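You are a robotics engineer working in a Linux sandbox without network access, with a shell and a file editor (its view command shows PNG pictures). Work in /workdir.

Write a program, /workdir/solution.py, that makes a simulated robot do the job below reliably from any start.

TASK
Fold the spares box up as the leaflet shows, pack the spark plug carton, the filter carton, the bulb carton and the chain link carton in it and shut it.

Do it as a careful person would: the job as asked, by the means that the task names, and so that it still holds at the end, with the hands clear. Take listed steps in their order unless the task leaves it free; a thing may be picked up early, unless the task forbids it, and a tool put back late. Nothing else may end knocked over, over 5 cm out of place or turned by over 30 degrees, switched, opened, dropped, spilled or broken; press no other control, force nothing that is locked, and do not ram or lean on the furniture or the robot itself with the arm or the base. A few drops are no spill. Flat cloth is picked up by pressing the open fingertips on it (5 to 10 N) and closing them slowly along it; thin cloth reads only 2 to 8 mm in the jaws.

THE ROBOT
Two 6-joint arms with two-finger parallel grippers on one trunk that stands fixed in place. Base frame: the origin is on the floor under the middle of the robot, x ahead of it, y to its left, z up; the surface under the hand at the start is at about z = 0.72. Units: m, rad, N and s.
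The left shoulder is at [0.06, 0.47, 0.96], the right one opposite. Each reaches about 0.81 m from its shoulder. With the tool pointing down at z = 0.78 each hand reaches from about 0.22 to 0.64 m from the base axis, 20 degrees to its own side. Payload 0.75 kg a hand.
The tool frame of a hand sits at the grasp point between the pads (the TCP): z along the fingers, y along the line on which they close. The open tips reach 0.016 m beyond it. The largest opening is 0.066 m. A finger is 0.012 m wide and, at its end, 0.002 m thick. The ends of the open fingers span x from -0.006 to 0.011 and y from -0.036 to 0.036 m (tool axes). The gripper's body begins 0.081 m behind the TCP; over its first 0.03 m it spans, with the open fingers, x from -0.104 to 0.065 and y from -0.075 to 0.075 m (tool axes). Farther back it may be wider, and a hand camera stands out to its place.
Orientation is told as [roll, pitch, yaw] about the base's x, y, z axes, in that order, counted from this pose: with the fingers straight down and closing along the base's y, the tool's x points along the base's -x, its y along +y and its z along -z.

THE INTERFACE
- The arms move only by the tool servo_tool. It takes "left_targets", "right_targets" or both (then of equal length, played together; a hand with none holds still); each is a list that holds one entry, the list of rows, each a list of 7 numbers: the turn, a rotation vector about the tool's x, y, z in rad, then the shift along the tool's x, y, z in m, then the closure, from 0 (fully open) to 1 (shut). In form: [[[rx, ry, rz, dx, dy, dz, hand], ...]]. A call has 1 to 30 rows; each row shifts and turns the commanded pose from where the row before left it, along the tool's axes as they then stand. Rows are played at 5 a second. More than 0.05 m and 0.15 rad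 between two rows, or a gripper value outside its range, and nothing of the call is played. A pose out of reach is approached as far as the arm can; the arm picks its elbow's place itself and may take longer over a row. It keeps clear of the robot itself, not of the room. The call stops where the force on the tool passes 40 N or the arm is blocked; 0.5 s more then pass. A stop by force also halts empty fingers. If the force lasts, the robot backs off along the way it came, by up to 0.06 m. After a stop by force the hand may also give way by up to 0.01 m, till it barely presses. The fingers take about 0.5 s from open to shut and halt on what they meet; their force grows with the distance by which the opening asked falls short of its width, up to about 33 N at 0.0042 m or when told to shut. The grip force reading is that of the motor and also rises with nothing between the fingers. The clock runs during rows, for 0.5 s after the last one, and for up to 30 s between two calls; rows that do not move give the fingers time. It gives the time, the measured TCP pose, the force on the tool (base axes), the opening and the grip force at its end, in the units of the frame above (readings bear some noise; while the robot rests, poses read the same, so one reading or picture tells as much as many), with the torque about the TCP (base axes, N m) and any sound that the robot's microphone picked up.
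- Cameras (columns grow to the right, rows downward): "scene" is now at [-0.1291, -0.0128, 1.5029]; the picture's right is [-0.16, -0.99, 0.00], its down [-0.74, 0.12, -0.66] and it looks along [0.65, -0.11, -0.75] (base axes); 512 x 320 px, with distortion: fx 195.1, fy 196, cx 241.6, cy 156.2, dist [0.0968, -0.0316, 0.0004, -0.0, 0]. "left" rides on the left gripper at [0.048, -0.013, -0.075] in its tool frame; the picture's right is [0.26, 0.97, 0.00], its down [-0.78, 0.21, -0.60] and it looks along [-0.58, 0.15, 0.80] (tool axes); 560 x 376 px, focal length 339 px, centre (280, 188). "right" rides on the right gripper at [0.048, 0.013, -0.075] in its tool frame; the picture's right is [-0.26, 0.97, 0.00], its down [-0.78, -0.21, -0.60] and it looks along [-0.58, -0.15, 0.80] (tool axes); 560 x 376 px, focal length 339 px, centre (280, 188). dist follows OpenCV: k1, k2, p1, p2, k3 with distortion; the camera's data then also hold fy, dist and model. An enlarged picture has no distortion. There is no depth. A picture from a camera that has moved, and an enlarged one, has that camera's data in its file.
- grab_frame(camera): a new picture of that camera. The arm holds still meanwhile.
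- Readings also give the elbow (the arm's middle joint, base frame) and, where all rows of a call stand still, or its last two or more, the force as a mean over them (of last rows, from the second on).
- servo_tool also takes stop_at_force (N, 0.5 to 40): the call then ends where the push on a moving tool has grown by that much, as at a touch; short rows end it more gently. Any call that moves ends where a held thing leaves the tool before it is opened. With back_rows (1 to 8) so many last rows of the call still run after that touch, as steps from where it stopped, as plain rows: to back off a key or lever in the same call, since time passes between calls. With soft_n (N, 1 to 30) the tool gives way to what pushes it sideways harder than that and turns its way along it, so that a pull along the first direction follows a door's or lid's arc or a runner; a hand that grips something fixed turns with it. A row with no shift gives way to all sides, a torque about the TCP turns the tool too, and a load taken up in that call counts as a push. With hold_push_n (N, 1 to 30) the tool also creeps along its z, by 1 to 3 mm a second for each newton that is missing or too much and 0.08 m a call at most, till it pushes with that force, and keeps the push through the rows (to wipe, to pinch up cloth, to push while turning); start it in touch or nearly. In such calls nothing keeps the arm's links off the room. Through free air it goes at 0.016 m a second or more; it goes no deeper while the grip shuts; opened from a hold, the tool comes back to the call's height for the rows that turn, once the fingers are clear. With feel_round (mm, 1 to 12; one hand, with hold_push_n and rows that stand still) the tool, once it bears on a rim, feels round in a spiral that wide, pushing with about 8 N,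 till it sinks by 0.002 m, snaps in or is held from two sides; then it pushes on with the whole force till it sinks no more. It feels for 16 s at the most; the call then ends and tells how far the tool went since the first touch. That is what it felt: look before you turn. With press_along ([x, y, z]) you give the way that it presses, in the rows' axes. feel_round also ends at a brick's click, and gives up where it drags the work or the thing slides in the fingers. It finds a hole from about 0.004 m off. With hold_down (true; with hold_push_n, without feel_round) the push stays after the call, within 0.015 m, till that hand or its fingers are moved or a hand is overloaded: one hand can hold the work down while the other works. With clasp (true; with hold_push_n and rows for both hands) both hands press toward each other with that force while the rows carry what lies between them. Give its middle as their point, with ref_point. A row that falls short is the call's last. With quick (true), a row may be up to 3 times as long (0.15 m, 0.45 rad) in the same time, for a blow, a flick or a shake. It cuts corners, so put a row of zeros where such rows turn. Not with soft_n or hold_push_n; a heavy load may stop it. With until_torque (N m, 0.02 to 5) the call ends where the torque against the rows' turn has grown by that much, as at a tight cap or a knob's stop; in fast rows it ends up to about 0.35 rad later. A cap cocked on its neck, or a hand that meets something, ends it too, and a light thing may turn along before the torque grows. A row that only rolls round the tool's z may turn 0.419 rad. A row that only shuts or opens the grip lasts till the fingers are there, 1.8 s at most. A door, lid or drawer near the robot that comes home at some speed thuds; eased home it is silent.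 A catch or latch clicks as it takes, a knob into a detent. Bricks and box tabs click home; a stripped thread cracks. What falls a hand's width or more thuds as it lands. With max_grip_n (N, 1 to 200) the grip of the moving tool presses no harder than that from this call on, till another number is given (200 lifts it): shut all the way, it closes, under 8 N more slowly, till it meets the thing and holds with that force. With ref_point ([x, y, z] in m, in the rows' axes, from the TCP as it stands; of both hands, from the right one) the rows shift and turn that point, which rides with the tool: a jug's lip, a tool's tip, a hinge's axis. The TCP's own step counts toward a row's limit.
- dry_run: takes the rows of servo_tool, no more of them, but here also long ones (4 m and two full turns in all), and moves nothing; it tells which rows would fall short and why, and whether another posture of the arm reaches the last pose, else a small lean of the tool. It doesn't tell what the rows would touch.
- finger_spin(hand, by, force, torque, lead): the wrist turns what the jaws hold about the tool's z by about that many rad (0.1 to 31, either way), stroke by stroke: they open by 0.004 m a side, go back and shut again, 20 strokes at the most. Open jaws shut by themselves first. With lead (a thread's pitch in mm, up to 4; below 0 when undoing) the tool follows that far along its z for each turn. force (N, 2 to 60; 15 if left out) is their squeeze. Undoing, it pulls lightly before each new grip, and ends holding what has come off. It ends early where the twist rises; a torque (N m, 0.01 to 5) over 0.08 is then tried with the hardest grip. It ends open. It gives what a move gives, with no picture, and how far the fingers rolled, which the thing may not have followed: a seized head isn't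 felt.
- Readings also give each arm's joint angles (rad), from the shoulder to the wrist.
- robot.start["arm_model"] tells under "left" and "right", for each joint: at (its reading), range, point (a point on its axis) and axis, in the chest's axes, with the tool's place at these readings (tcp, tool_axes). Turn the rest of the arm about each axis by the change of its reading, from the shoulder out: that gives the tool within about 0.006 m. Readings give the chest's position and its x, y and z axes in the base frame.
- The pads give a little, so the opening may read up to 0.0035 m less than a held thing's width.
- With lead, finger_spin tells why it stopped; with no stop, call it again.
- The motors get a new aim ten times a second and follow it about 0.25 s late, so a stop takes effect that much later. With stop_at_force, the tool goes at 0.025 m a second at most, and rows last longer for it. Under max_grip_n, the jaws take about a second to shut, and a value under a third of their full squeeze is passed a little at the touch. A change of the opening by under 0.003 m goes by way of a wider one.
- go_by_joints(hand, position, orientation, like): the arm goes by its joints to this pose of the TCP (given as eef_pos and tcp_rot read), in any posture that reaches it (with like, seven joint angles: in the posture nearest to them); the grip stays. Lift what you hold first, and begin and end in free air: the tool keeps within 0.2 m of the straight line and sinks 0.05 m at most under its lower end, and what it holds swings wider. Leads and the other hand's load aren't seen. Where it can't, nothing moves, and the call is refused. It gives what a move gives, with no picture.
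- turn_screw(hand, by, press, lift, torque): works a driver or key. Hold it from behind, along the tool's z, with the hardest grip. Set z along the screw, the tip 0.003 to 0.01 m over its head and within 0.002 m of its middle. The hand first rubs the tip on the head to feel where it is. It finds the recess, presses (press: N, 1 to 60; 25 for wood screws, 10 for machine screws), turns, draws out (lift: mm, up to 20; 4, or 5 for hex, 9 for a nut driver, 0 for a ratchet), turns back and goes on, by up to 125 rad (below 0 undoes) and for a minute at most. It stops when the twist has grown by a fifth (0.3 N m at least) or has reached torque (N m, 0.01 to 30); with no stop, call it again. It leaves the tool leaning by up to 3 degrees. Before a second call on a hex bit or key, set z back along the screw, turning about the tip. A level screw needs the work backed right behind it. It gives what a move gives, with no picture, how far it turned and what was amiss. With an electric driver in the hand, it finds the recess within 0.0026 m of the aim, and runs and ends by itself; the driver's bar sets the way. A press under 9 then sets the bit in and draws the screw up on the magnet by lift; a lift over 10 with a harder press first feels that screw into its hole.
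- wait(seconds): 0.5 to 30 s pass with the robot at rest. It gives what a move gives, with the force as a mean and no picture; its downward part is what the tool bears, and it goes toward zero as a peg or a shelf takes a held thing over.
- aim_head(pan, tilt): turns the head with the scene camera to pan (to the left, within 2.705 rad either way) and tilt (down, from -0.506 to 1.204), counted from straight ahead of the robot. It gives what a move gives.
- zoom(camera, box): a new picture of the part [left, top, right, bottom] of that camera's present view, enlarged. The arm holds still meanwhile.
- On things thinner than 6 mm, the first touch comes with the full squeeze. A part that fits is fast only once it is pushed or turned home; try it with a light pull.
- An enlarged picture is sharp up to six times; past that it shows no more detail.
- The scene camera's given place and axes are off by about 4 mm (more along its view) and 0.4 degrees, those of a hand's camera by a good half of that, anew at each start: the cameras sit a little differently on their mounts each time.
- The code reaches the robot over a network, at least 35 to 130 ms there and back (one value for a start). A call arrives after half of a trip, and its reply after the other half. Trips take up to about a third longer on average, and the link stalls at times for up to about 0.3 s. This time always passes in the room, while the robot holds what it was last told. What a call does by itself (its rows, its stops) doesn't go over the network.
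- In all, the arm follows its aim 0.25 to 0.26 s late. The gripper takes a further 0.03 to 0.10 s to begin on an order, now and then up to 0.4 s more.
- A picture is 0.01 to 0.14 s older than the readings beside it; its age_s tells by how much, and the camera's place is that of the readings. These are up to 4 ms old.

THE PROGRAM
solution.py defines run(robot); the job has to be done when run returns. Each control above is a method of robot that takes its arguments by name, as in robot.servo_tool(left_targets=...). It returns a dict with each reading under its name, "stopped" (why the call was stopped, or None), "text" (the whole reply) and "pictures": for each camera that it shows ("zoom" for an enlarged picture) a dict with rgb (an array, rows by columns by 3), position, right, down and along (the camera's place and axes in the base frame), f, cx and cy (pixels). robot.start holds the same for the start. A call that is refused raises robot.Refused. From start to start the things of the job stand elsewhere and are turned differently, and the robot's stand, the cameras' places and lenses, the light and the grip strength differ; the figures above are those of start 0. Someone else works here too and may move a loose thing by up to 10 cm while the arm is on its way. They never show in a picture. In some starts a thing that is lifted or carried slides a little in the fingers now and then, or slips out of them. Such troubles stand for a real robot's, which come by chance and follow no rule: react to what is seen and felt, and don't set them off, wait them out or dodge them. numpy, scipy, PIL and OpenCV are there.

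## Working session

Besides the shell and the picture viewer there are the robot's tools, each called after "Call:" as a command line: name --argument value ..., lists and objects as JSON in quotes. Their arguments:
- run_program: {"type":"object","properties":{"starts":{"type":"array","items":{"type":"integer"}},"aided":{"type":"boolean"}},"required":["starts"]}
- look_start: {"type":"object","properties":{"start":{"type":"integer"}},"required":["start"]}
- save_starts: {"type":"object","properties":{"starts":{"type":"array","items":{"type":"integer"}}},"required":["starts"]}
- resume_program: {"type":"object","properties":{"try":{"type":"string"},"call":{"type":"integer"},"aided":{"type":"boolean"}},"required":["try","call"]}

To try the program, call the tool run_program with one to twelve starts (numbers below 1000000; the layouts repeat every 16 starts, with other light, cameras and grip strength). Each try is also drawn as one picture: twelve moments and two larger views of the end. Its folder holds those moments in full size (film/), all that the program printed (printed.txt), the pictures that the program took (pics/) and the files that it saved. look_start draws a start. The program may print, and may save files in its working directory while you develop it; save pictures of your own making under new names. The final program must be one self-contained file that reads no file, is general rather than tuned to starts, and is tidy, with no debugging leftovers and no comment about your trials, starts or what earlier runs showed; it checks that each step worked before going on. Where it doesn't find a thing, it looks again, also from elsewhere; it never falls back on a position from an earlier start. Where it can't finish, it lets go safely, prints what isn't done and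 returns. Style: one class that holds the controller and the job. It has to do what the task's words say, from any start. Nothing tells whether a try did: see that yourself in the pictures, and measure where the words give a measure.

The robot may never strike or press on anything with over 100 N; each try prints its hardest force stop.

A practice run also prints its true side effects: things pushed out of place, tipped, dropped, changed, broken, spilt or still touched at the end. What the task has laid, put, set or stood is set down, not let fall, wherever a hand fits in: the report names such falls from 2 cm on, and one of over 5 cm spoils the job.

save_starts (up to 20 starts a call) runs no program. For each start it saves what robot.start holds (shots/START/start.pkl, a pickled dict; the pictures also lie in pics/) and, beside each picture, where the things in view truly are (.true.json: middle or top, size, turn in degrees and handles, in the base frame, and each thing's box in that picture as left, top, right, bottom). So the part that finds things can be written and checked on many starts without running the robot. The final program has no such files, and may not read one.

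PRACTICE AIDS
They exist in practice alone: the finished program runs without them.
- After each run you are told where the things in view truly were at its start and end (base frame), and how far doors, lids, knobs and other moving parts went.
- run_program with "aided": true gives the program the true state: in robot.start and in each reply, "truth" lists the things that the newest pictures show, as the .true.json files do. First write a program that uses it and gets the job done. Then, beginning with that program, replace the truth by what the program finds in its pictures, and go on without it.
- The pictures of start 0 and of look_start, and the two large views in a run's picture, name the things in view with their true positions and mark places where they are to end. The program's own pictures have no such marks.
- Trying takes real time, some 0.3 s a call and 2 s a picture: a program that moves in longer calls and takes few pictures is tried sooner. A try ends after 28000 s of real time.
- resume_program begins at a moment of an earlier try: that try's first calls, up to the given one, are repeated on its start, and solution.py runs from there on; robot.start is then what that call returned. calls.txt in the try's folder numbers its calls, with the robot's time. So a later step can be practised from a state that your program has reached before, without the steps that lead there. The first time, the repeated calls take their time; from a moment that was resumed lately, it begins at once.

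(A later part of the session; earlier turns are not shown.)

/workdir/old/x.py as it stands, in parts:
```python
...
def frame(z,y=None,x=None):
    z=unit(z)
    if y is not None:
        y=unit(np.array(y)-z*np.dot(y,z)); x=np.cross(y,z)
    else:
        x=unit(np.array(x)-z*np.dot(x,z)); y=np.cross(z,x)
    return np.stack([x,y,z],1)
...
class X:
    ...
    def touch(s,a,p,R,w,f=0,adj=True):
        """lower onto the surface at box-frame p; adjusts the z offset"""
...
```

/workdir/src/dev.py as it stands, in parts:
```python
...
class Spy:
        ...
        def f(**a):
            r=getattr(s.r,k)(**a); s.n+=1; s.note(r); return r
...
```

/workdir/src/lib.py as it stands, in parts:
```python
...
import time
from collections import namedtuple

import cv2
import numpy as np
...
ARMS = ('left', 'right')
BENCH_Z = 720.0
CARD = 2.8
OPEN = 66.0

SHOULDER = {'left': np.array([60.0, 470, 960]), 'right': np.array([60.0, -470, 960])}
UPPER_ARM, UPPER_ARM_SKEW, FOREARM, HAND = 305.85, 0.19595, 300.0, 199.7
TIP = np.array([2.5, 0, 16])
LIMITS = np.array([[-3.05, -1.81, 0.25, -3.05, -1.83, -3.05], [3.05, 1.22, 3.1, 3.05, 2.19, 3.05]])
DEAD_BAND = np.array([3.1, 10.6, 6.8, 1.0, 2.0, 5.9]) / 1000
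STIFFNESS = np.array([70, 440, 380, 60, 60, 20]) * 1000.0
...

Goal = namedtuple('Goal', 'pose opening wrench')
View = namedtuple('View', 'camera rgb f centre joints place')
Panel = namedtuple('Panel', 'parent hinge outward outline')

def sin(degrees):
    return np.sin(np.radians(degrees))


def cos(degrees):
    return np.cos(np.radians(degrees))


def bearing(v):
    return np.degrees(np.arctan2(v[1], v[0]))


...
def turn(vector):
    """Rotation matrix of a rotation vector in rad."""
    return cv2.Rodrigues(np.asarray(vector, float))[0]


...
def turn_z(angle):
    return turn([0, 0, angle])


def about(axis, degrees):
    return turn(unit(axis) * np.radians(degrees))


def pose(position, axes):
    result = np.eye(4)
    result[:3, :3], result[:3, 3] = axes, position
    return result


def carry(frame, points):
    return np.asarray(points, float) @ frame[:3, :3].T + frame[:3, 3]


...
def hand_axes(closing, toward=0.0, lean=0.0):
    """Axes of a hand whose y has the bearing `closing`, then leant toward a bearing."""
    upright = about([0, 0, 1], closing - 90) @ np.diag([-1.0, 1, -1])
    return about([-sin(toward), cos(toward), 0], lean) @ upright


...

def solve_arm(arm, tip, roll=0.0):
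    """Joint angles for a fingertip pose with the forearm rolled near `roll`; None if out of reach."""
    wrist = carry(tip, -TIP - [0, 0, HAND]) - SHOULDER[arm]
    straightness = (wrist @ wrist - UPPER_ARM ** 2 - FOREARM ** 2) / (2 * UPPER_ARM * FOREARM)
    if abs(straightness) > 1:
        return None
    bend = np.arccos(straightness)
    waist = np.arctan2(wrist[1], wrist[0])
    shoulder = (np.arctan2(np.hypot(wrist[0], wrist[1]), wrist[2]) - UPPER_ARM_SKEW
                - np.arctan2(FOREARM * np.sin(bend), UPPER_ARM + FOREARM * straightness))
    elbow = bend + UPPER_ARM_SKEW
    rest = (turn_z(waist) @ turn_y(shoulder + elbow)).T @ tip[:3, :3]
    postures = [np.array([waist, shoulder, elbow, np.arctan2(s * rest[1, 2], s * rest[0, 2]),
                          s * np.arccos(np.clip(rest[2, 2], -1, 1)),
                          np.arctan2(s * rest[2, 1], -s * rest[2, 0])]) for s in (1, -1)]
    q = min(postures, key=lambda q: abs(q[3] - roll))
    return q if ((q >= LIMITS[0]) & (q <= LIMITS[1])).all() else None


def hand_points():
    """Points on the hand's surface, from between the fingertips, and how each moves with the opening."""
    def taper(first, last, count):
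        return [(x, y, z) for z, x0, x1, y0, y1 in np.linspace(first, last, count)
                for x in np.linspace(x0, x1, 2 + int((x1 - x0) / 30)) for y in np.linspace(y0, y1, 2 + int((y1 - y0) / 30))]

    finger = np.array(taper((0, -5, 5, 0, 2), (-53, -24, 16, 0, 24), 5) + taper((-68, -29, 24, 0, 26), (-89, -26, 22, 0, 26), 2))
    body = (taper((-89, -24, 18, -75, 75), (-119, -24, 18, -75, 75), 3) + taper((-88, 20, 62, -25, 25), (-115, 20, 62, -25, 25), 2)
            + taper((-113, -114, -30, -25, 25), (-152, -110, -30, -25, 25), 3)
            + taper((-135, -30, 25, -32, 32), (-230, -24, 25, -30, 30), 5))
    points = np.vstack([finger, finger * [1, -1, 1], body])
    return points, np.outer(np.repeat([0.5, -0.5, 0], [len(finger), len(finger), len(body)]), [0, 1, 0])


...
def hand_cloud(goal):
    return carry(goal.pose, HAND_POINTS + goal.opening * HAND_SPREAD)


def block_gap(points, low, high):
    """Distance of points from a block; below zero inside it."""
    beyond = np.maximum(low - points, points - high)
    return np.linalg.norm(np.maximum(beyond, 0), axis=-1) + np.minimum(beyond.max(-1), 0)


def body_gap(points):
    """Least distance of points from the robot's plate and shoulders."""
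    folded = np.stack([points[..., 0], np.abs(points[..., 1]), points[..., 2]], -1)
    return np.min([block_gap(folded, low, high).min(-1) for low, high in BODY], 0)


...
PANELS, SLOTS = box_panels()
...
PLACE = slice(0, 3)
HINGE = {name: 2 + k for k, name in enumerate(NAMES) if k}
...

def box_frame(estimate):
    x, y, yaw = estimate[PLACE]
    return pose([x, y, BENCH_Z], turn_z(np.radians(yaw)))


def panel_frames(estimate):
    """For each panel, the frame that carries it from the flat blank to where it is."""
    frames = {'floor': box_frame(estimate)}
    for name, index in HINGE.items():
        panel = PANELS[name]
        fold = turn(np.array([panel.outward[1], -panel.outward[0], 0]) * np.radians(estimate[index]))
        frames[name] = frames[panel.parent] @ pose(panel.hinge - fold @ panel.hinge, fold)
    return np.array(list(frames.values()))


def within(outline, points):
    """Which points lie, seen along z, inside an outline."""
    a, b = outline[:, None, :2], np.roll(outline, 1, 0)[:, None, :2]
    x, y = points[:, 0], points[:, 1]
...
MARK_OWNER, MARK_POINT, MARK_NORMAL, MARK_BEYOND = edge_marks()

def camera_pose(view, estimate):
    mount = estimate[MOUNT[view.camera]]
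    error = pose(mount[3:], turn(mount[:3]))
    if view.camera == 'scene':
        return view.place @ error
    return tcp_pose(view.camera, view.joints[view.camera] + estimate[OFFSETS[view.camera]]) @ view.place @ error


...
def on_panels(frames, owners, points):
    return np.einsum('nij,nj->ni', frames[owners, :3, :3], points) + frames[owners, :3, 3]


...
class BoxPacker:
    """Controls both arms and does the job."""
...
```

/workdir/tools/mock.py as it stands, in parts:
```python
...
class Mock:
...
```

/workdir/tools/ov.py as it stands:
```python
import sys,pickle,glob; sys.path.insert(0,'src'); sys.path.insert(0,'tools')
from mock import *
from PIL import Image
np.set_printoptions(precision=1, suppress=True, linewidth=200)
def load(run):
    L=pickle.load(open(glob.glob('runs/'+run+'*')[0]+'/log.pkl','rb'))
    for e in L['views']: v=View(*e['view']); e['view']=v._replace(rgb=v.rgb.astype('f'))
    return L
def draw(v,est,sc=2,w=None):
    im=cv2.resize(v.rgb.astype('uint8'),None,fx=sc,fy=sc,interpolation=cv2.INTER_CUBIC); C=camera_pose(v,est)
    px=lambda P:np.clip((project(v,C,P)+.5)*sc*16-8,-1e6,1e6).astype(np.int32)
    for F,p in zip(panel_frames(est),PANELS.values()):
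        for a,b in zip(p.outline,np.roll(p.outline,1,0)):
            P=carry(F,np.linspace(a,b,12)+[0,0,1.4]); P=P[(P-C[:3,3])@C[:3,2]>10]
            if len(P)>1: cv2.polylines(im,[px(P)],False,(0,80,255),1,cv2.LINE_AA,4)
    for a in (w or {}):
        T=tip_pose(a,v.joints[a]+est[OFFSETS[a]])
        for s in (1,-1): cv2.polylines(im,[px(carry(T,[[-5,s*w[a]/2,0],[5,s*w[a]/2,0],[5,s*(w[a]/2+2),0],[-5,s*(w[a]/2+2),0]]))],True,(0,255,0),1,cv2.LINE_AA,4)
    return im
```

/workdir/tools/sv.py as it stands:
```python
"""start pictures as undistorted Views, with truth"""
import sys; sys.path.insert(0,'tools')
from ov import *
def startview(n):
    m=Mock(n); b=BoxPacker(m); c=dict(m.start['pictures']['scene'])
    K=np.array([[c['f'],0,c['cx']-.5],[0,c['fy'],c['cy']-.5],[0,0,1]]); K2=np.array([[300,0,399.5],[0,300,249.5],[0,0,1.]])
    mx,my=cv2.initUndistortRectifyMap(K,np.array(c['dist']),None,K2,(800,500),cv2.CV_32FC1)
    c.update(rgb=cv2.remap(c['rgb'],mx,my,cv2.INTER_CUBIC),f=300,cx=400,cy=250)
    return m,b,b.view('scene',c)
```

View /workdir/tmp/m.png

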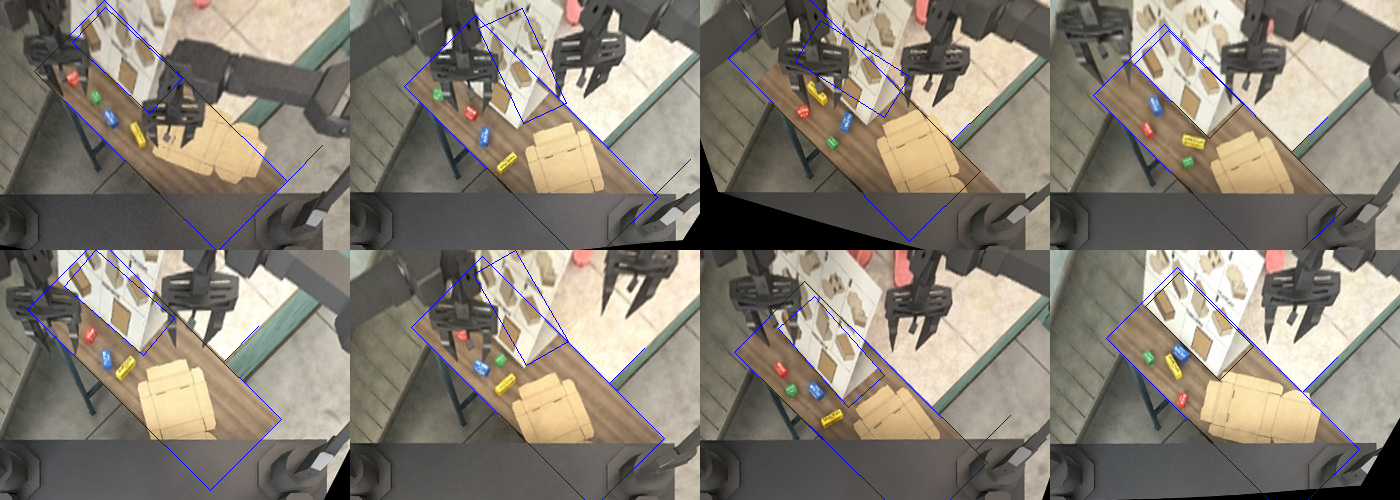

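```bash
cd /workdir && cp tmp/a.py old/room_search.py; ls runs/026*; for r in 026 035 041 043 045 048; do echo "== $r"; f=$(ls runs/$r*/*.py 2>/dev/null | head -1); [ -n "$f" ] && sed -n '/^def experiment/,$p' $f; done; f=$(ls runs/026*/*.py | head -1); sed -n '/^def fold/,/^def shift/p' $f
```

```text
calls.txt
film
film.png
log.pkl
pics
printed.txt
solution.py
== 026
def experiment(x):
    survey(x,False); x.loud=False; x.peek('start')
    x.travel('right',G([400,-250,850],hand_axes(90))); x.travel('right',G([330,-250,800],hand_axes(235,-35,40))); x.hand_view('right'); x.travel('right',G([400,-250,850],hand_axes(120)))
    drag(x,[410,-240])
    for s in (-1,1):
        slit(x,s); fold(x,('side',s),0,ang(x,SN[s]+' side') if real(x) else 23,135,24,47.6,24)
        if s<0: relocate(x,[-87,0],0,[420,-240,100])
    for s,e in ((-1,-1),(1,-1),(1,1),(-1,1)): ear(x,s,e)
== 035
def experiment(x):
    relocate(x,[-86.6,0],0,[400,-290,47]); pitch(x,40,4,7); b=ang(x,'back wall') if real(x) else 14
    relocate(x,[-86.6,20],0,[540,-160,120]); edge(x,('wing',1),199,39.4,b); b=ang(x,'back wall') if real(x) else 14
    edge(x,('wing',-1),199,39.4,b)
== 041
def experiment(x):
    x.flip={}; x.loud=False
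    relocate(x,[-86.6,20],0,[395,-85,185]); edge(x,'tuck',0,38.7,4.5,100,hold=3)
    pitch(x,88); shut(x,ang(x,'back wall')+.7*ang(x,'lid') if real(x) else 42)
== 043
def experiment(x,t=108,r=26):
    x.loud=True
    Ff=crease('front',0); F=crease('back',0); Lf=lambda b2: hinged('back',89.5)@hinged('lid',b2)@crease('tuck',0)
    S=lambda u,z,l=-45,w=0: C(Ff,u,z,l,w)
    def Bp(b2,t,l,w=None,du=0):
        u,z=r*cos(t)+1.4*sin(t),r*sin(t)-1.4*cos(t); w=w or (z+1.4)/sin(l+91-b2); return C(Lf(b2),u+du,z,l-89-b2,w,-w/2)
    def Ap(b2,l,w,P=0): return C(Lf(b2),-26,-1.4,l-89-b2,w,w/2,P)
    to=[S(30,30),S(30,150,-30),Bp(42,54,22,54,6),Bp(53,54,22,54,6)]; fold=[Bp(54,60,22,52,5),Bp(55,75,22,46,2),Bp(56,90,22,40),Bp(58,t,22)]
    down=[Bp(68,t,26),Bp(78,t-4,34)]; home=[Ap(79,20,44),Ap(79,15,60),Ap(92,15,60,8)]
    def pk(n): x.peek(n,(0,0,60),4.5)
    for n,g in (('to',to),('fold',fold),('down1',down[:1]),('down',down[1:]),('home',home)): do(x,g,'left',speed=60,rest=1); pk(n)
    x.hold('left',15); do(x,[C(F,30,60,-45,66,33),C(F,60,150,-45,66,33)])
    for g in (Ap(85,15,60),Ap(72,15,60),Ap(55,15,60)): do(x,[g],'left',speed=40,rest=3); pk('left')
    x.hold('left',28); x.go('left',x.goal['left']); pk('later')
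== 045
def experiment(x):
    x.flip={}; x.loud=False
    ear(x,-1,-1,peeks=True); ear(x,1,-1); ear(x,1,1); ear(x,-1,1)
    relocate(x,[-86.6,0],0,[405,-265,208]); front_pitch(x,1,a=ang(x,'right back ear') if real(x) else 85); front_roll(x,ang(x,'front wall') if real(x) else 45)
== 048
def experiment(x):
    front_roll(x,48)
    for p in ([560,-170],[640,-300]):
        R=hand_axes(110,200,15); x.go('right',G([*p,860],R,0),G([*p,740],R,0))
        x.go('right',G([*p,713],R,0),speed=30,rest=2); print(x.tip('right')[:3,3],st(x)); x.go('right',back(x,0,140))
def fold(x,name,along,a0,a1,r,length,hold,out=35,tname=None):
    F=crease(name,along); g=max(a0,90-out); rest=a1-(.42*a1+7.5)*np.exp(-hold/95)
    come=[A(F,a0,length+10,g-90,40,80),A(F,a0,length-2,g-90,40,18),A(F,a0,length-10,g-90,40,0)]
    shut=[A(F,(a0+g)/2,r+4,g-90,22),A(F,g,r,g-90,0)]
    roll=[A(F,a,r,a-90,0,0,3) for a in np.linspace(g,a1,6)]
    off=[A(F,a,r,a-90,0) for a in np.linspace(a1,rest+8,3)]+[A(F,rest,r+3,rest-90,24),A(F,rest,length+8,rest-90,40),A(F,rest,length+8,0,40,60)]
    start(x,come+shut+roll+off); do(x,come,speed=100); do(x,shut,speed=50,rest=3); x.peek('grip '+st(x),F[:3,3])
    if real(x) and not 1<x.opening('right')<5: raise Trouble('grip')
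    do(x,roll,speed=60); x.hold('right',hold); x.peek('rolled '+st(x),F[:3,3]); do(x,off,speed=90); x.peek('released',F[:3,3],upd=True)
def shift(x,gs,target,arm='right',speed=80,lift=0):
```

```bash
cd /workdir && mkdir -p old/v2 && cp -r src tools old/v2/
python - <<'E'
s=open('src/a_geom.py').read()
s=s.replace('''def carry(frame, points):
    return np.asarray(points, float) @ frame[:3, :3].T + frame[:3, 3]
''','''def carry(frames, points):
    """Points carried by a frame, or by each of a row of frames."""
    origins = frames[:3, 3] if frames.ndim == 2 else frames[:, None, :3, 3]
    return np.asarray(points, float) @ np.swapaxes(frames[..., :3, :3], -1, -2) + origins


def seen_from(frame, points):
    return (points - frame[:3, 3]) @ frame[:3, :3]


def standing(places):
    """The frames of things that stand on the bench at x, y, yaw."""
    places = np.asarray(places, float)
    frames = np.zeros(places.shape[:-1] + (4, 4)) + pose([0, 0, BENCH_Z], np.eye(3))
    frames[..., 0, 0] = frames[..., 1, 1] = cos(places[..., 2])
    frames[..., 0, 1], frames[..., 1, 0] = -sin(places[..., 2]), sin(places[..., 2])
    frames[..., :2, 3] = places[..., :2]
    return frames


def grid(*ranges):
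    return np.stack(np.meshgrid(*ranges, indexing='ij'), -1).reshape(-1, len(ranges)).astype(float)


def search(score, guess, spans, count, rounds=3):
    """The best values within `spans` of a guess and their score, by ever finer grids."""
    spans = np.array(spans, float)
    for _ in range(rounds):
        trials = guess + spans * grid(*[np.linspace(-1, 1, 2 * count + 1)] * len(spans))
        scores = np.concatenate([score(part) for part in np.array_split(trials, 1 + len(trials) // 2000)])
        guess, spans, count = trials[scores.argmax()], spans * 1.3 / count, 4
    return guess, scores.max()
''')
i=s.index('def solve_arm'); j=s.index('def hand_points')
s=s[:i]+'''def solve_arm(arm, tips):
    """Joint angles for fingertip poses. Out of reach, the elbow comes out beyond its limit."""
    axes = tips[..., :3, :3]
    wrist = tips[..., :3, 3] - axes @ (TIP + [0, 0, HAND]) - SHOULDER[arm]
    bend = np.arccos(np.clip(((wrist ** 2).sum(-1) - UPPER_ARM ** 2 - FOREARM ** 2) / (2 * UPPER_ARM * FOREARM), -1, 1))
    waist = np.arctan2(wrist[..., 1], wrist[..., 0])
    pitch = (np.arctan2(np.hypot(wrist[..., 0], wrist[..., 1]), wrist[..., 2]) + bend
             - np.arctan2(FOREARM * np.sin(bend), UPPER_ARM + FOREARM * np.cos(bend)))
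    cos_waist, sin_waist, cos_pitch, sin_pitch = (f(a)[..., None] for a in (waist, pitch) for f in (np.cos, np.sin))
    out = cos_waist * axes[..., 0, :] + sin_waist * axes[..., 1, :]
    x = cos_pitch * out - sin_pitch * axes[..., 2, :]
    y = cos_waist * axes[..., 1, :] - sin_waist * axes[..., 0, :]
    z = sin_pitch * out + cos_pitch * axes[..., 2, :]
    return np.stack([waist, pitch - bend - UPPER_ARM_SKEW, bend + UPPER_ARM_SKEW, np.arctan2(y[..., 2], x[..., 2]),
                     np.arccos(np.clip(z[..., 2], -1, 1)), np.arctan2(z[..., 1], -z[..., 0])], -1)


'''+s[j:]
s=s.replace('''def box_frame(estimate):
    x, y, yaw = estimate[PLACE]
    return pose([x, y, BENCH_Z], turn_z(np.radians(yaw)))
''','''def box_frame(estimate):
    return standing(estimate[PLACE])


def hinged(name, angle):
    """The frame that folds a panel about its hinge."""
    panel = PANELS[name]
    fold = about([panel.outward[1], -panel.outward[0], 0], angle)
    return pose(panel.hinge - fold @ panel.hinge, fold)


def crease(name, along=0.0):
    """A frame on a panel's hinge in the flat blank, with x pointing outward."""
    panel = PANELS[name]
    across = np.abs(panel.outward)
    return pose(panel.hinge * across + across[[1, 0, 2]] * along + [0, 0, CARD / 2],
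                about([0, 0, 1], bearing(panel.outward)))
''')
s=s.replace('''        panel = PANELS[name]
        fold = turn(np.array([panel.outward[1], -panel.outward[0], 0]) * np.radians(estimate[index]))
        frames[name] = frames[panel.parent] @ pose(panel.hinge - fold @ panel.hinge, fold)
''','''        frames[name] = frames[PANELS[name].parent] @ hinged(name, estimate[index])
''')
s=s.replace('''Goal = namedtuple('Goal', 'pose opening wrench')
''','''Goal = namedtuple('Goal', 'pose opening wrench', defaults=(OPEN, np.zeros(6)))
Stroke = namedtuple('Stroke', 'goals speed rest hold width arm', defaults=(100, 0, 0, None, 'right'))
''')
s=s.replace('''DEAD_BAND =''','''EASY = np.array([[-3.0, -1.8, 0.45, -2.2, 0.27, -3.0], [3.0, 1.2, 2.9, 2.2, 2.1, 3.0]])
DEAD_BAND =''')
s=s.replace('''def camera_pose(''','''def touch(point, axes, opening, finger=0.0, press=0.0):
    """A goal with the jaws' middle (finger 0) or one fingertip (1, -1) at a point, pressing down."""
    lever, force = finger * opening / 2 * axes[:, 1], np.array([0, 0, -press])
    return Goal(pose(point - lever, axes), opening, np.r_[force, np.cross(lever, force)])


def astride(frame, point, lean, opening, finger=0.0, press=0.0):
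    """A goal that closes across a crease, at (outward, up) from it, leaning inward; finger 1 is the outer one."""
    return touch(carry(frame, [point[0], 0, point[1]]), frame[:3, :3] @ hand_axes(0, 180, lean), opening, finger, press)


def arc(angle, radius, skin=0.0):
    """The point (outward, up) on a flap folded by an angle, `skin` toward its outer face."""
    return np.array([radius * cos(angle) + skin * sin(angle), radius * sin(angle) - skin * cos(angle)])


def placed(frame, goals, flip=0):
    """Goals carried by a frame, with the hand turned half round if flipped."""
    half_turn = pose([0, 0, 0], turn_z(np.pi * flip))
    return [Goal(frame @ goal.pose @ half_turn, goal.opening, (goal.wrench.reshape(2, 3) @ frame[:3, :3].T).ravel())
            for goal in goals]


def camera_pose(''')
open('src/a_geom.py','w').write(s)
E
cat > src/e_moves.py <<'E'
    # ---- Hand work on the box, as strokes in the box's frame ----

    @staticmethod
    def pry_side(side):
        """Pinch a flat back ear between its free edge and the slit beside it, and roll it up with its side."""
        at = partial(astride, crease(('side', side), 86))
        caught = -43 / 34
        return [Stroke([at((57, 110), -8, 60, 1), at((57, 14), -8, 60, 1)], 150),
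                Stroke([at((57, -1.4), -8, 60, 1), at((57, -1.4), -8, 60, 1, 5), at((44, -1.4), -8, 60, 1, 5),
                        at((-13, 0.4), -2, 60, -1, 10), at((-13, 0.4), -2, 60, -1, 19)], 50),
                Stroke([at((2.4, 0.4), -2, 34, caught, 18)], 150, rest=3, width=(37, 52)),
                Stroke([at((2.4, 0.4), 20, 34, caught, 16), at((2.4, 1.4), 53, 34, caught, 10)], 50),
                Stroke([at((2.4, 2.4), 53, 60, -1), at((-2, 30), 45, OPEN, -1), at((-2, 100), 0, OPEN, -1)])]

    @staticmethod
    def bend_flap(name, angle, top, back=0.0):
        """Grip a side, a wing or the tuck by its free edge and fold it to `top`, from where it springs back."""
        kind = name if name == 'tuck' else name[0]
        along, length, depth = {'side': (0, 47.6, 23.6), 'wing': (199, 39.4, 12), 'tuck': (0, 38.7, 12)}[kind]
        flat = partial(astride, crease(name, along))
        raised = partial(astride, hinged('back', back) @ crease(name, along))
        radius, rest = length - depth, sprung(top)
        if angle < 15:
            def under(fold, opening, up=0, out=0):
                return raised(arc(fold, length) - arc(40, depth - out) + (0, up - CARD / 2), -50, opening, 1)

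            grip = 40
            come = [under(angle, 36, 90, 35), under(angle, 36, -2, 35), under(angle, 36, -10, 6)]
            shut = [under(fold, depth * np.tan(np.radians(grip - fold)) + slack)
                    for fold, slack in ((angle, 14), (angle, 4), (20, 3))]
        else:
            grip = max(angle, 55)
            come = [raised(arc(angle, length + out) + (0, up), grip - 90, 40) for out, up in ((10, 80), (-2, 18), (-10, 0))]
            shut = [raised(arc((angle + grip) / 2, min(radius + 4, length - 12)), grip - 90, 22)]
        return [Stroke(come),
                Stroke(shut + [raised(arc(grip, radius), grip - 90, 0)], 45, rest=3, width=ONE_CARD),
                Stroke([flat(arc(fold, radius), fold - 90, 0, 0, 3) for fold in np.linspace(grip + 8, top, 7)], 60, hold=SETTING),
                Stroke([flat(arc(fold, radius), fold - 90, 0) for fold in np.linspace(top, rest, 4)[1:]]
                       + [raised(arc(rest, radius + out), rest - 90, opening)
                          for out, opening in ((0, 0), (0, 30), (0, 30), (75, 30))], 75)]

    @staticmethod
    def fold_ear(side, end):
        """With one fingertip pinning the floor, sweep an ear in with the other and pinch it there."""
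        outward, inward, top = np.array([0.0, end, 0]), np.array([-side, 0.0, 0]), 146

        def along(fold):
            return sin(fold) * inward + cos(fold) * outward

        def at(fold, opening, height, press=0, tilt=4, lean=0):
            pin = [side * 86.6, end * 68.4, height] + 44 * along(top) - 1.5 * along(top - 90)
            slant = -tilt * along(fold - 90) - lean * along(fold)
            return touch(pin, hand_axes(bearing(along(fold - 90)), bearing(slant), np.linalg.norm(slant)), opening, -1, press)

        sweep = ((60, 66, 4, 20), (80, 60, 4, 14), (100, 48, 5, 8), (120, 34, 5, 0), (136, 20, 4, 0), (top + 3, 4, 2, 0))
        return [Stroke([at(44, OPEN, 110, lean=20), at(44, OPEN, 14, lean=20)], 150),
                Stroke([at(44, OPEN, 3.5, lean=20), at(44, OPEN, 3.5, 24, lean=20)], 50),
                Stroke([at(fold, opening, 2 + lean / 14, 24, tilt, lean) for fold, opening, tilt, lean in sweep],
                       80, rest=1, hold=SETTING),
                Stroke([at(top - 8, 24, 2, 14), at(top - 20, 46, 2, 14), at(top - 36, OPEN, 2, 12),
                        at(top - 36, OPEN, 4), at(top - 36, OPEN, 110)])]

    @staticmethod
    def tip_tray(come, grip, width, wall, top, press):
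        """Crease a wall by tipping the tray over it while it lies on the bench."""
        def tipped(angles, force):
            return [Goal(hinged(wall, -angle) @ grip.pose, 0, np.array([0, 0, -force, 0, 0, 0])) for angle in angles]

        angles = np.linspace(0, top, int(top / 10) + 2)
        return [Stroke(come, 150), Stroke([come[-1]._replace(opening=0)], rest=3, width=width),
                Stroke(tipped(angles, press), 80, hold=SETTING), Stroke(tipped(angles[::-1], press / 2), 80),
                Stroke(come[-1:] + come[::-1], 150)]

    def crease_front(self, side, ear):
        hinge, along = np.array([side * 86.6, 68.4, 0]), np.array([-side * sin(ear), cos(ear), 0])
        come = [touch(hinge + 38 * along + [0, 0, height], hand_axes(bearing(along) + 90), 40) for height in (110, 24)]
        return self.tip_tray(come, touch(hinge + [-38 * side, 0, 24], hand_axes(-90 * side), 0), ONE_CARD, 'front', 90, 5)

    def crease_back(self, top, press):
        come = [astride(crease('front'), (-3.5, height), 0, 40) for height in (110, 22)]
        return self.tip_tray(come, come[-1], DOUBLE_WALL, 'back', top, press)

    @staticmethod
    def roll_front(front, rim, inner):
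        """Roll the inner wall over the ears, push it down with the fingertips and pinch it home."""
        at = partial(astride, crease('front'))

        def spot(folds, radius, skin=0.0):
            a, b, c = np.cumsum(folds)
            return arc(a, 48) + arc(b, 6.9) + arc(c, radius, skin)

        def holding(folds, opening, radius=20, up=0, press=0):
            return at(spot(folds, radius) + (0, up), min(sum(folds) - 90, 66), opening, 0, press)

        def pushing(folds, lean, opening, finger, slip):
            radius, press = (20, 6) if finger > 0 else (34, 4)
            return at(spot(folds, radius, CARD / 2) - (slip, 0), lean, opening, finger, press)

        now = (front, rim, inner)
        roll = [holding(folds, 0, press=press) for folds, press in
                (((70, 5, 5), 3), ((87, 12, 12), 4), ((89, 16, 15), 14), ((90, 28, 20), 14), ((90, 46, 20), 14))
                if folds[1] >= min(rim, 28)]
        push = [pushing((90, fold, 20), lean, opening, 1, slip) for fold, lean, opening, slip in
                ((48, 66, 10, 0), (52, 56, 30, 1), (58, 41, 38, 2), (68, 15, 38, 3), (74, -8, 34, 3))]
        swap = [pushing((90, 74, 20), -8, 14, 1, 3), pushing((90, 74, 20), 4, 14, 1, 3),
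                pushing((90, 76, 20), 16, 14, -1, 4), pushing((90, 76, 20), 16, 56, -1, 5)]
        down = [pushing((89, 84, 20), 8, 56, -1, 6), pushing((89, 92, 24), 0, 50, -1, 6), pushing((89, 95, 33), 0, 38, -1, 6)]
        pinch = [at((-3, up), 0, opening, 1) for opening, up in ((34.5, 26), (31, 24), (27.5, 22), (27.5, 4), (27.5, 4))]
        return [Stroke([holding(now, 44, 62, 30), holding(now, 44, 54), holding(now, 44)]),
                Stroke([holding(now, 0)], rest=3, width=ONE_CARD),
                Stroke(roll, 55, rest=1), Stroke(push, 55, rest=1), Stroke(swap, 55, rest=1),
                Stroke(down + pinch + [at((-11, 6), 0, 0)], 55, rest=4, width=DOUBLE_WALL),
                Stroke([at((-9, 5), 0, 0), at((-9, 4), 8, 0, 0, 5)], 55, rest=1, hold=SETTING),
                Stroke([at((-10, 14), 0, 20), at((-24, 16), 0, OPEN), at((-24, 110), 0, OPEN)], 150)]

    @staticmethod
    def press_rim():
        """Press the front wall's rim over each tab."""
        return [Stroke([astride(crease('front', along), (-5, up), 0, 0, 0, press) @ 1 for up, press in ((90, 0),)]) for along in ()]

    @staticmethod
    def shut_lid(slope, tuck):
        """The right hand sweeps the lid up and backs the back wall; the left pinches the tuck in and presses."""
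        front, back = partial(astride, crease('front')), partial(astride, crease('back'))

        def on_lid(lid, point, lean, *rest):
            return astride(hinged('back', 89.5) @ hinged('lid', lid) @ crease('tuck'), point, lean - 89 - lid, *rest)

        def pinching(lid, fold, lean, opening=None, clear=0):
            point = arc(fold, 26, CARD / 2)
            return on_lid(lid, point + (clear, 0), lean, opening or (point[1] + CARD / 2) / sin(lean + 91 - lid), -1)

        def pressing(lid, lean, opening, press=0):
            return on_lid(lid, (-26, -CARD / 2), lean, opening, 1, press)

        def sweeping(radius, angle, up=0, lean=-55):
            return back(arc(angle, radius) + (0, up), lean, OPEN, -1)

        left = partial(Stroke, speed=60, rest=1, arm='left')
        return [left([front(point, -45, 0) for point in ((25, 110), (25, 25), (5, 25))], speed=100),
                Stroke([sweeping(260, slope - 4), sweeping(165, slope - 7)]),
                Stroke([sweeping(165, slope), sweeping(160, 60), sweeping(150, 80), sweeping(140, 96)], 80),
                Stroke([sweeping(75, 120, 48, -52), sweeping(60, 137, 48, -48), back((2, 31), -45, OPEN, 1)], 60),
                left([front((30, 30), -45, 0), front((30, 150), -30, 0), pinching(42, tuck, 22, 54, 6),
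                      pinching(53, tuck, 22, 54, 6)]),
                left([pinching(55, 75, 22, 46, 2), pinching(56, 90, 22, 40), pinching(58, 113, 22)]),
                left([pinching(68, 113, 26), pinching(78, 109, 34)]),
                left([pressing(79, 20, 44), pressing(79, 15, 60), pressing(91, 15, 60, 6)], hold=SETTING),
                Stroke([back((30, 60), -45, OPEN, 1), back((60, 150), -45, OPEN, 1)], 150),
                left([pressing(85, 15, 60), pressing(55, 15, 60)])]

E
cat > src/d_plan.py <<'E'
    # ---- Finding room ----

    def clearance(self, points, without=None):
        """Least distance of points from the leaflet and the cartons that lie about."""
        x, y, z = np.moveaxis(seen_from(self.leaflet, points), -1, 0)
        length, depth, height = LEAFLET * [0.5, 0.5, 1]
        gaps = [np.maximum(np.abs(x) - length, (np.abs(y) * height + (z - height) * depth) / np.hypot(depth, height))]
        for name, carton in self.cartons.items():
            if name != without and name not in self.packed:
                gaps.append(block_gap(seen_from(standing(carton.place), points), carton.size * [-0.5, -0.5, -1],
                                      carton.size * [0.5, 0.5, 1]))
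        return np.min(gaps, 0).min(-1)

    def footing(self, points):
        """How far points lie, at the least, inside the edge of the bench and of the table beside it."""
        u, v, _ = np.moveaxis(seen_from(self.bench, points), -1, 0)
        bench = np.minimum(BENCH[0] / 2 - np.abs(u), BENCH[1] / 2 - np.abs(v))
        return np.maximum(bench, np.minimum(u - self.table_from, BENCH[1] / 2 - v)).min(-1)

    def ease(self, arm, goals, frames, without=None):
        """How much room an arm has left for goals carried by each frame, as they are and flipped."""
        result = []
        for flip in (0, 1):
            turned = placed(np.eye(4), goals, flip)
            q = solve_arm(arm, frames[:, None] @ np.array([goal.pose for goal in turned]))
            q[..., 5] = np.unwrap(q[..., 5])
            room = 100 * np.minimum(q - EASY[0], EASY[1] - q).min((1, 2))
            cloud = np.vstack([hand_cloud(goal) for goal in turned])
            cloud = cloud[np.unique(np.round(cloud / 16), axis=0, return_index=True)[1]] if len(frames) > 50 else cloud
            for part in np.array_split(np.flatnonzero(room > -10), 1 + (room > -10).sum() // 300):
                points = carry(frames[part], cloud)
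                room[part] = np.min([room[part], body_gap(points) - 21, self.clearance(points, without) - 3], 0)
            result.append(room)
        return np.stack(result, 1)

    def ease_of(self, strokes, places):
        """How much room there is for some strokes with the box at each of some places."""
        return np.min([self.ease(arm, goals, standing(places)).max(1) for arm, goals in by_arm(strokes).items()], 0)

    def box_points(self):
        """Points along the edges of the box as it is folded now, in its own frame."""
        points = on_panels(panel_frames(self.estimate), MARK_OWNER[::5], MARK_POINT[::5])
        return seen_from(box_frame(self.estimate), points)

    def space(self, places):
        """How far the box would be from other things at each of some places."""
        points = carry(standing(places), self.box_points())
        return np.minimum(self.clearance(points), body_gap(points))

E
cat >> src/a_geom.py <<'E'
E
python - <<'E'
s=open('/workdir/src/a_geom.py').read()
s=s.replace('from collections import namedtuple\n','from collections import namedtuple\nfrom functools import partial\n')
s=s.replace('''CARD = 2.8
OPEN = 66.0
''','''BENCH = np.array([1030.0, 400])
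LEAFLET = np.array([420.0, 193, 265])
CARD = 2.8
OPEN = 66.0
ONE_CARD, DOUBLE_WALL = (1, 6), (6, 12)  # what the jaws read when they hold these
SETTING = 10  # seconds for which a crease is held

CARTONS = {'filter': (60, 32, 22), 'spark plug': (85, 24, 22), 'bulb': (45, 28, 20), 'chain link': (40, 30, 18)}
''')
s=s.replace("Panel = namedtuple(","Carton = namedtuple('Carton', 'place size')\nPanel = namedtuple(")
s=s.replace('''def camera_pose(''','''def by_arm(strokes):
    return {arm: [goal for stroke in strokes if stroke.arm == arm for goal in stroke.goals]
            for arm in ARMS if any(stroke.arm == arm for stroke in strokes)}


def sprung(angle):
    """Where a crease comes to rest after it has been held at an angle."""
    return 0.62 * angle - 4.3


def camera_pose(''')
open('/workdir/src/a_geom.py','w').write(s)
E
cat > tools/build.sh <<'E'
#!/bin/bash
cd /workdir; cat src/[a-h]_*.py > src/lib.py
cat src/lib.py src/state.py src/dev.py ${1:-src/exp.py} > solution.py
E
cat > tools/rooms.py <<'E'
import sys; sys.path.insert(0,'tools')
from ov import *
LEAF=[(779,88,44),(695,30,49),(697,5,45),(676,53,45),(795,125,49),(746,-18,45),(613,90,42),(700,8,45),(700,3,45),(735,47,44.5),(707,80,45),(778,90,45),(676,-18,45),(710,85,45),(742,38,44),(787,85,45)]
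BEN={1:(428,-120),4:(537,-14),6:(350,-42)}
def furnish(b,m,n):
    n%=16; t=m.tr['spares box']; b.estimate[:3]=np.r_[1000*np.array(t['centre'][:2]),t['yaw']]
    b.leaflet=standing(LEAF[n]); b.bench=standing([*BEN.get(n,np.array(LEAF[n][:2])-[267,129]),45]); b.table_from=-200; b.packed=[]
    b.cartons={k:Carton(np.r_[1000*np.array(m.tr[k+' carton']['centre'][:2]),m.tr[k+' carton']['yaw']],np.array(CARTONS[k],float)) for k in CARTONS}
def room(n):
    m=Mock(n); b=BoxPacker(m); furnish(b,m,n); return b
E
tools/build.sh; cat > tmp/a.py <<'E'
import sys; sys.path.insert(0,'tools')
from rooms import *
P=grid(np.arange(240,640,20),np.arange(-520,40,20),np.arange(-30,330,10))
FL=[(s*60,y,0) for s in (1,-1) for y in (-55,55)]
for n in map(int,sys.argv[1:]):
    b=room(n); print('layout',n,b.estimate[:3]); t0=time.time()
    def ev(name,plans,rests,**ang):
        Q=P[b.footing(carry(standing(P),rests))>0]; Q=Q[b.space(Q)>15]; e=np.full(len(Q),30.); here=[]
        for alts in plans:
            here.append(int(max(b.ease_of(p,b.estimate[None,:3])[0] for p in alts)))
            if len(Q): e=np.minimum(e,np.max([b.ease_of(p,Q) for p in alts],0)); Q,e=Q[e>5],e[e>5]
        print('  ',name,len(Q),here if name[0]=='s' else '',' '.join('%d:(%d,%d)%d/%d'%(a,*Q[k][e[k].argmax()][:2],e[k].max(),k.sum()) for a in np.unique(Q[:,2])[::1+len(np.unique(Q[:,2]))//7] for k in [Q[:,2]==a]))
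    def S(**k):
        for nm,i in HINGE.items():
            key=(nm if isinstance(nm,str) else nm[0]).split()[-1]
            if key in k: b.estimate[i]=k[key]
    sides=[[b.pry_side(s)] for s in (-1,1)]+[[b.bend_flap(('side',s),23,136)] for s in (-1,1)]; ears=[[b.fold_ear(s,e)] for s in (1,-1) for e in (1,-1)]
    ev('sides+ears',sides+ears,FL+[(150,86,0),(-150,86,0)]); S(side=80,ear=85)
    ev('front',[[b.roll_front(48,0,0)],[b.crease_front(s,85) for s in (1,-1)]],FL+[(0,-170,0)]); S(side=90,front=90,rim=80,inner=100)
    LID=FL+[(70,240,0),(-70,240,0)]
    ev('wings',[[b.bend_flap(('wing',s),0,146,4.5)] for s in (1,-1)],LID); S(wing=87)
    ev('tuck+pitch',[[b.crease_back(88,5)],[b.bend_flap('tuck',0,120,4.5)]],LID); S(back=37,lid=7,tuck=70)
    ev('Shut',[[b.shut_lid(42,70)]],FL)
print(time.time()-t0)
E
python tmp/a.py 15 6 3 12
```

```text
layout 15 [ 487. -185.  144.]
   sides+ears 55 [33, 29, -25, 9, 37, 24, 6, -6] 100:(440,-280)11/8 120:(420,-240)25/14 140:(420,-200)11/2 310:(400,-280)11/5
   front 433  -30:(400,-340)21/19 0:(380,-280)27/48 30:(320,-180)27/49 190:(340,-380)6/4 220:(420,-340)29/33 320:(400,-340)17/5
   wings 133  90:(520,-320)15/8 110:(580,-280)30/34 130:(560,-140)10/12 300:(260,-360)20/13
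   tuck+pitch 239  0:(300,-420)8/1 30:(460,-320)7/1 150:(460,-200)5/1 170:(420,-140)24/31 190:(340,-160)30/45 210:(320,-140)30/37
   Shut 62  170:(340,-120)19/12 180:(380,-100)25/32 190:(440,-80)17/17 200:(480,-60)6/1
layout 6 [ 265. -197.  127.]
   sides+ears 5 [-36, -44, 10, -44, -44, -31, -10, 0] 280:(500,-360)5/1 290:(480,-340)6/2 300:(460,-320)13/2
   front 57  30:(360,-260)17/1 190:(560,-420)9/2 210:(440,-300)14/7 230:(440,-320)20/10
   wings 20  80:(500,-360)7/1 90:(500,-300)11/9 100:(520,-260)19/5 120:(600,-220)14/4 310:(260,-320)6/1
   tuck+pitch 77  30:(460,-320)7/1 50:(560,-420)23/19 180:(280,-80)10/5 200:(300,-100)23/2 220:(320,-140)13/10
   Shut 11  180:(300,-120)11/11
layout 3 [ 290. -215.  115.]
   sides+ears 0 [-30, -44, 27, -38, -43, -17, 0, -5] 
   front 85  -20:(320,-320)6/1 0:(280,-280)7/2 20:(280,-260)11/3 40:(340,-200)9/12 210:(480,-320)21/20 230:(440,-300)20/9
   wings 59  80:(580,-400)8/2 100:(560,-320)27/16 290:(260,-380)12/1 310:(260,-400)12/10
   tuck+pitch 114  30:(520,-360)8/2 50:(560,-400)23/18 170:(360,-120)10/4 190:(340,-160)30/16 210:(320,-140)30/8
   Shut 22  170:(340,-120)16/6 180:(360,-120)17/16
layout 12 [ 289. -202.  122.]
   sides+ears 0 [-25, -44, 31, -40, -44, -9, 7, 0] 
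   front 192  -10:(320,-360)7/2 10:(340,-300)20/10 30:(320,-220)22/25 190:(380,-420)14/13 210:(400,-380)23/35 230:(440,-380)20/12
   wings 73  80:(580,-480)14/8 100:(560,-360)27/16 290:(260,-460)15/2 310:(260,-460)12/12
   tuck+pitch 200  -10:(280,-440)5/1 20:(400,-400)20/5 50:(560,-420)23/21 180:(360,-140)22/32 210:(320,-140)30/20
   Shut 15  170:(320,-120)14/4 180:(340,-140)17/11
23.715193033218384
```

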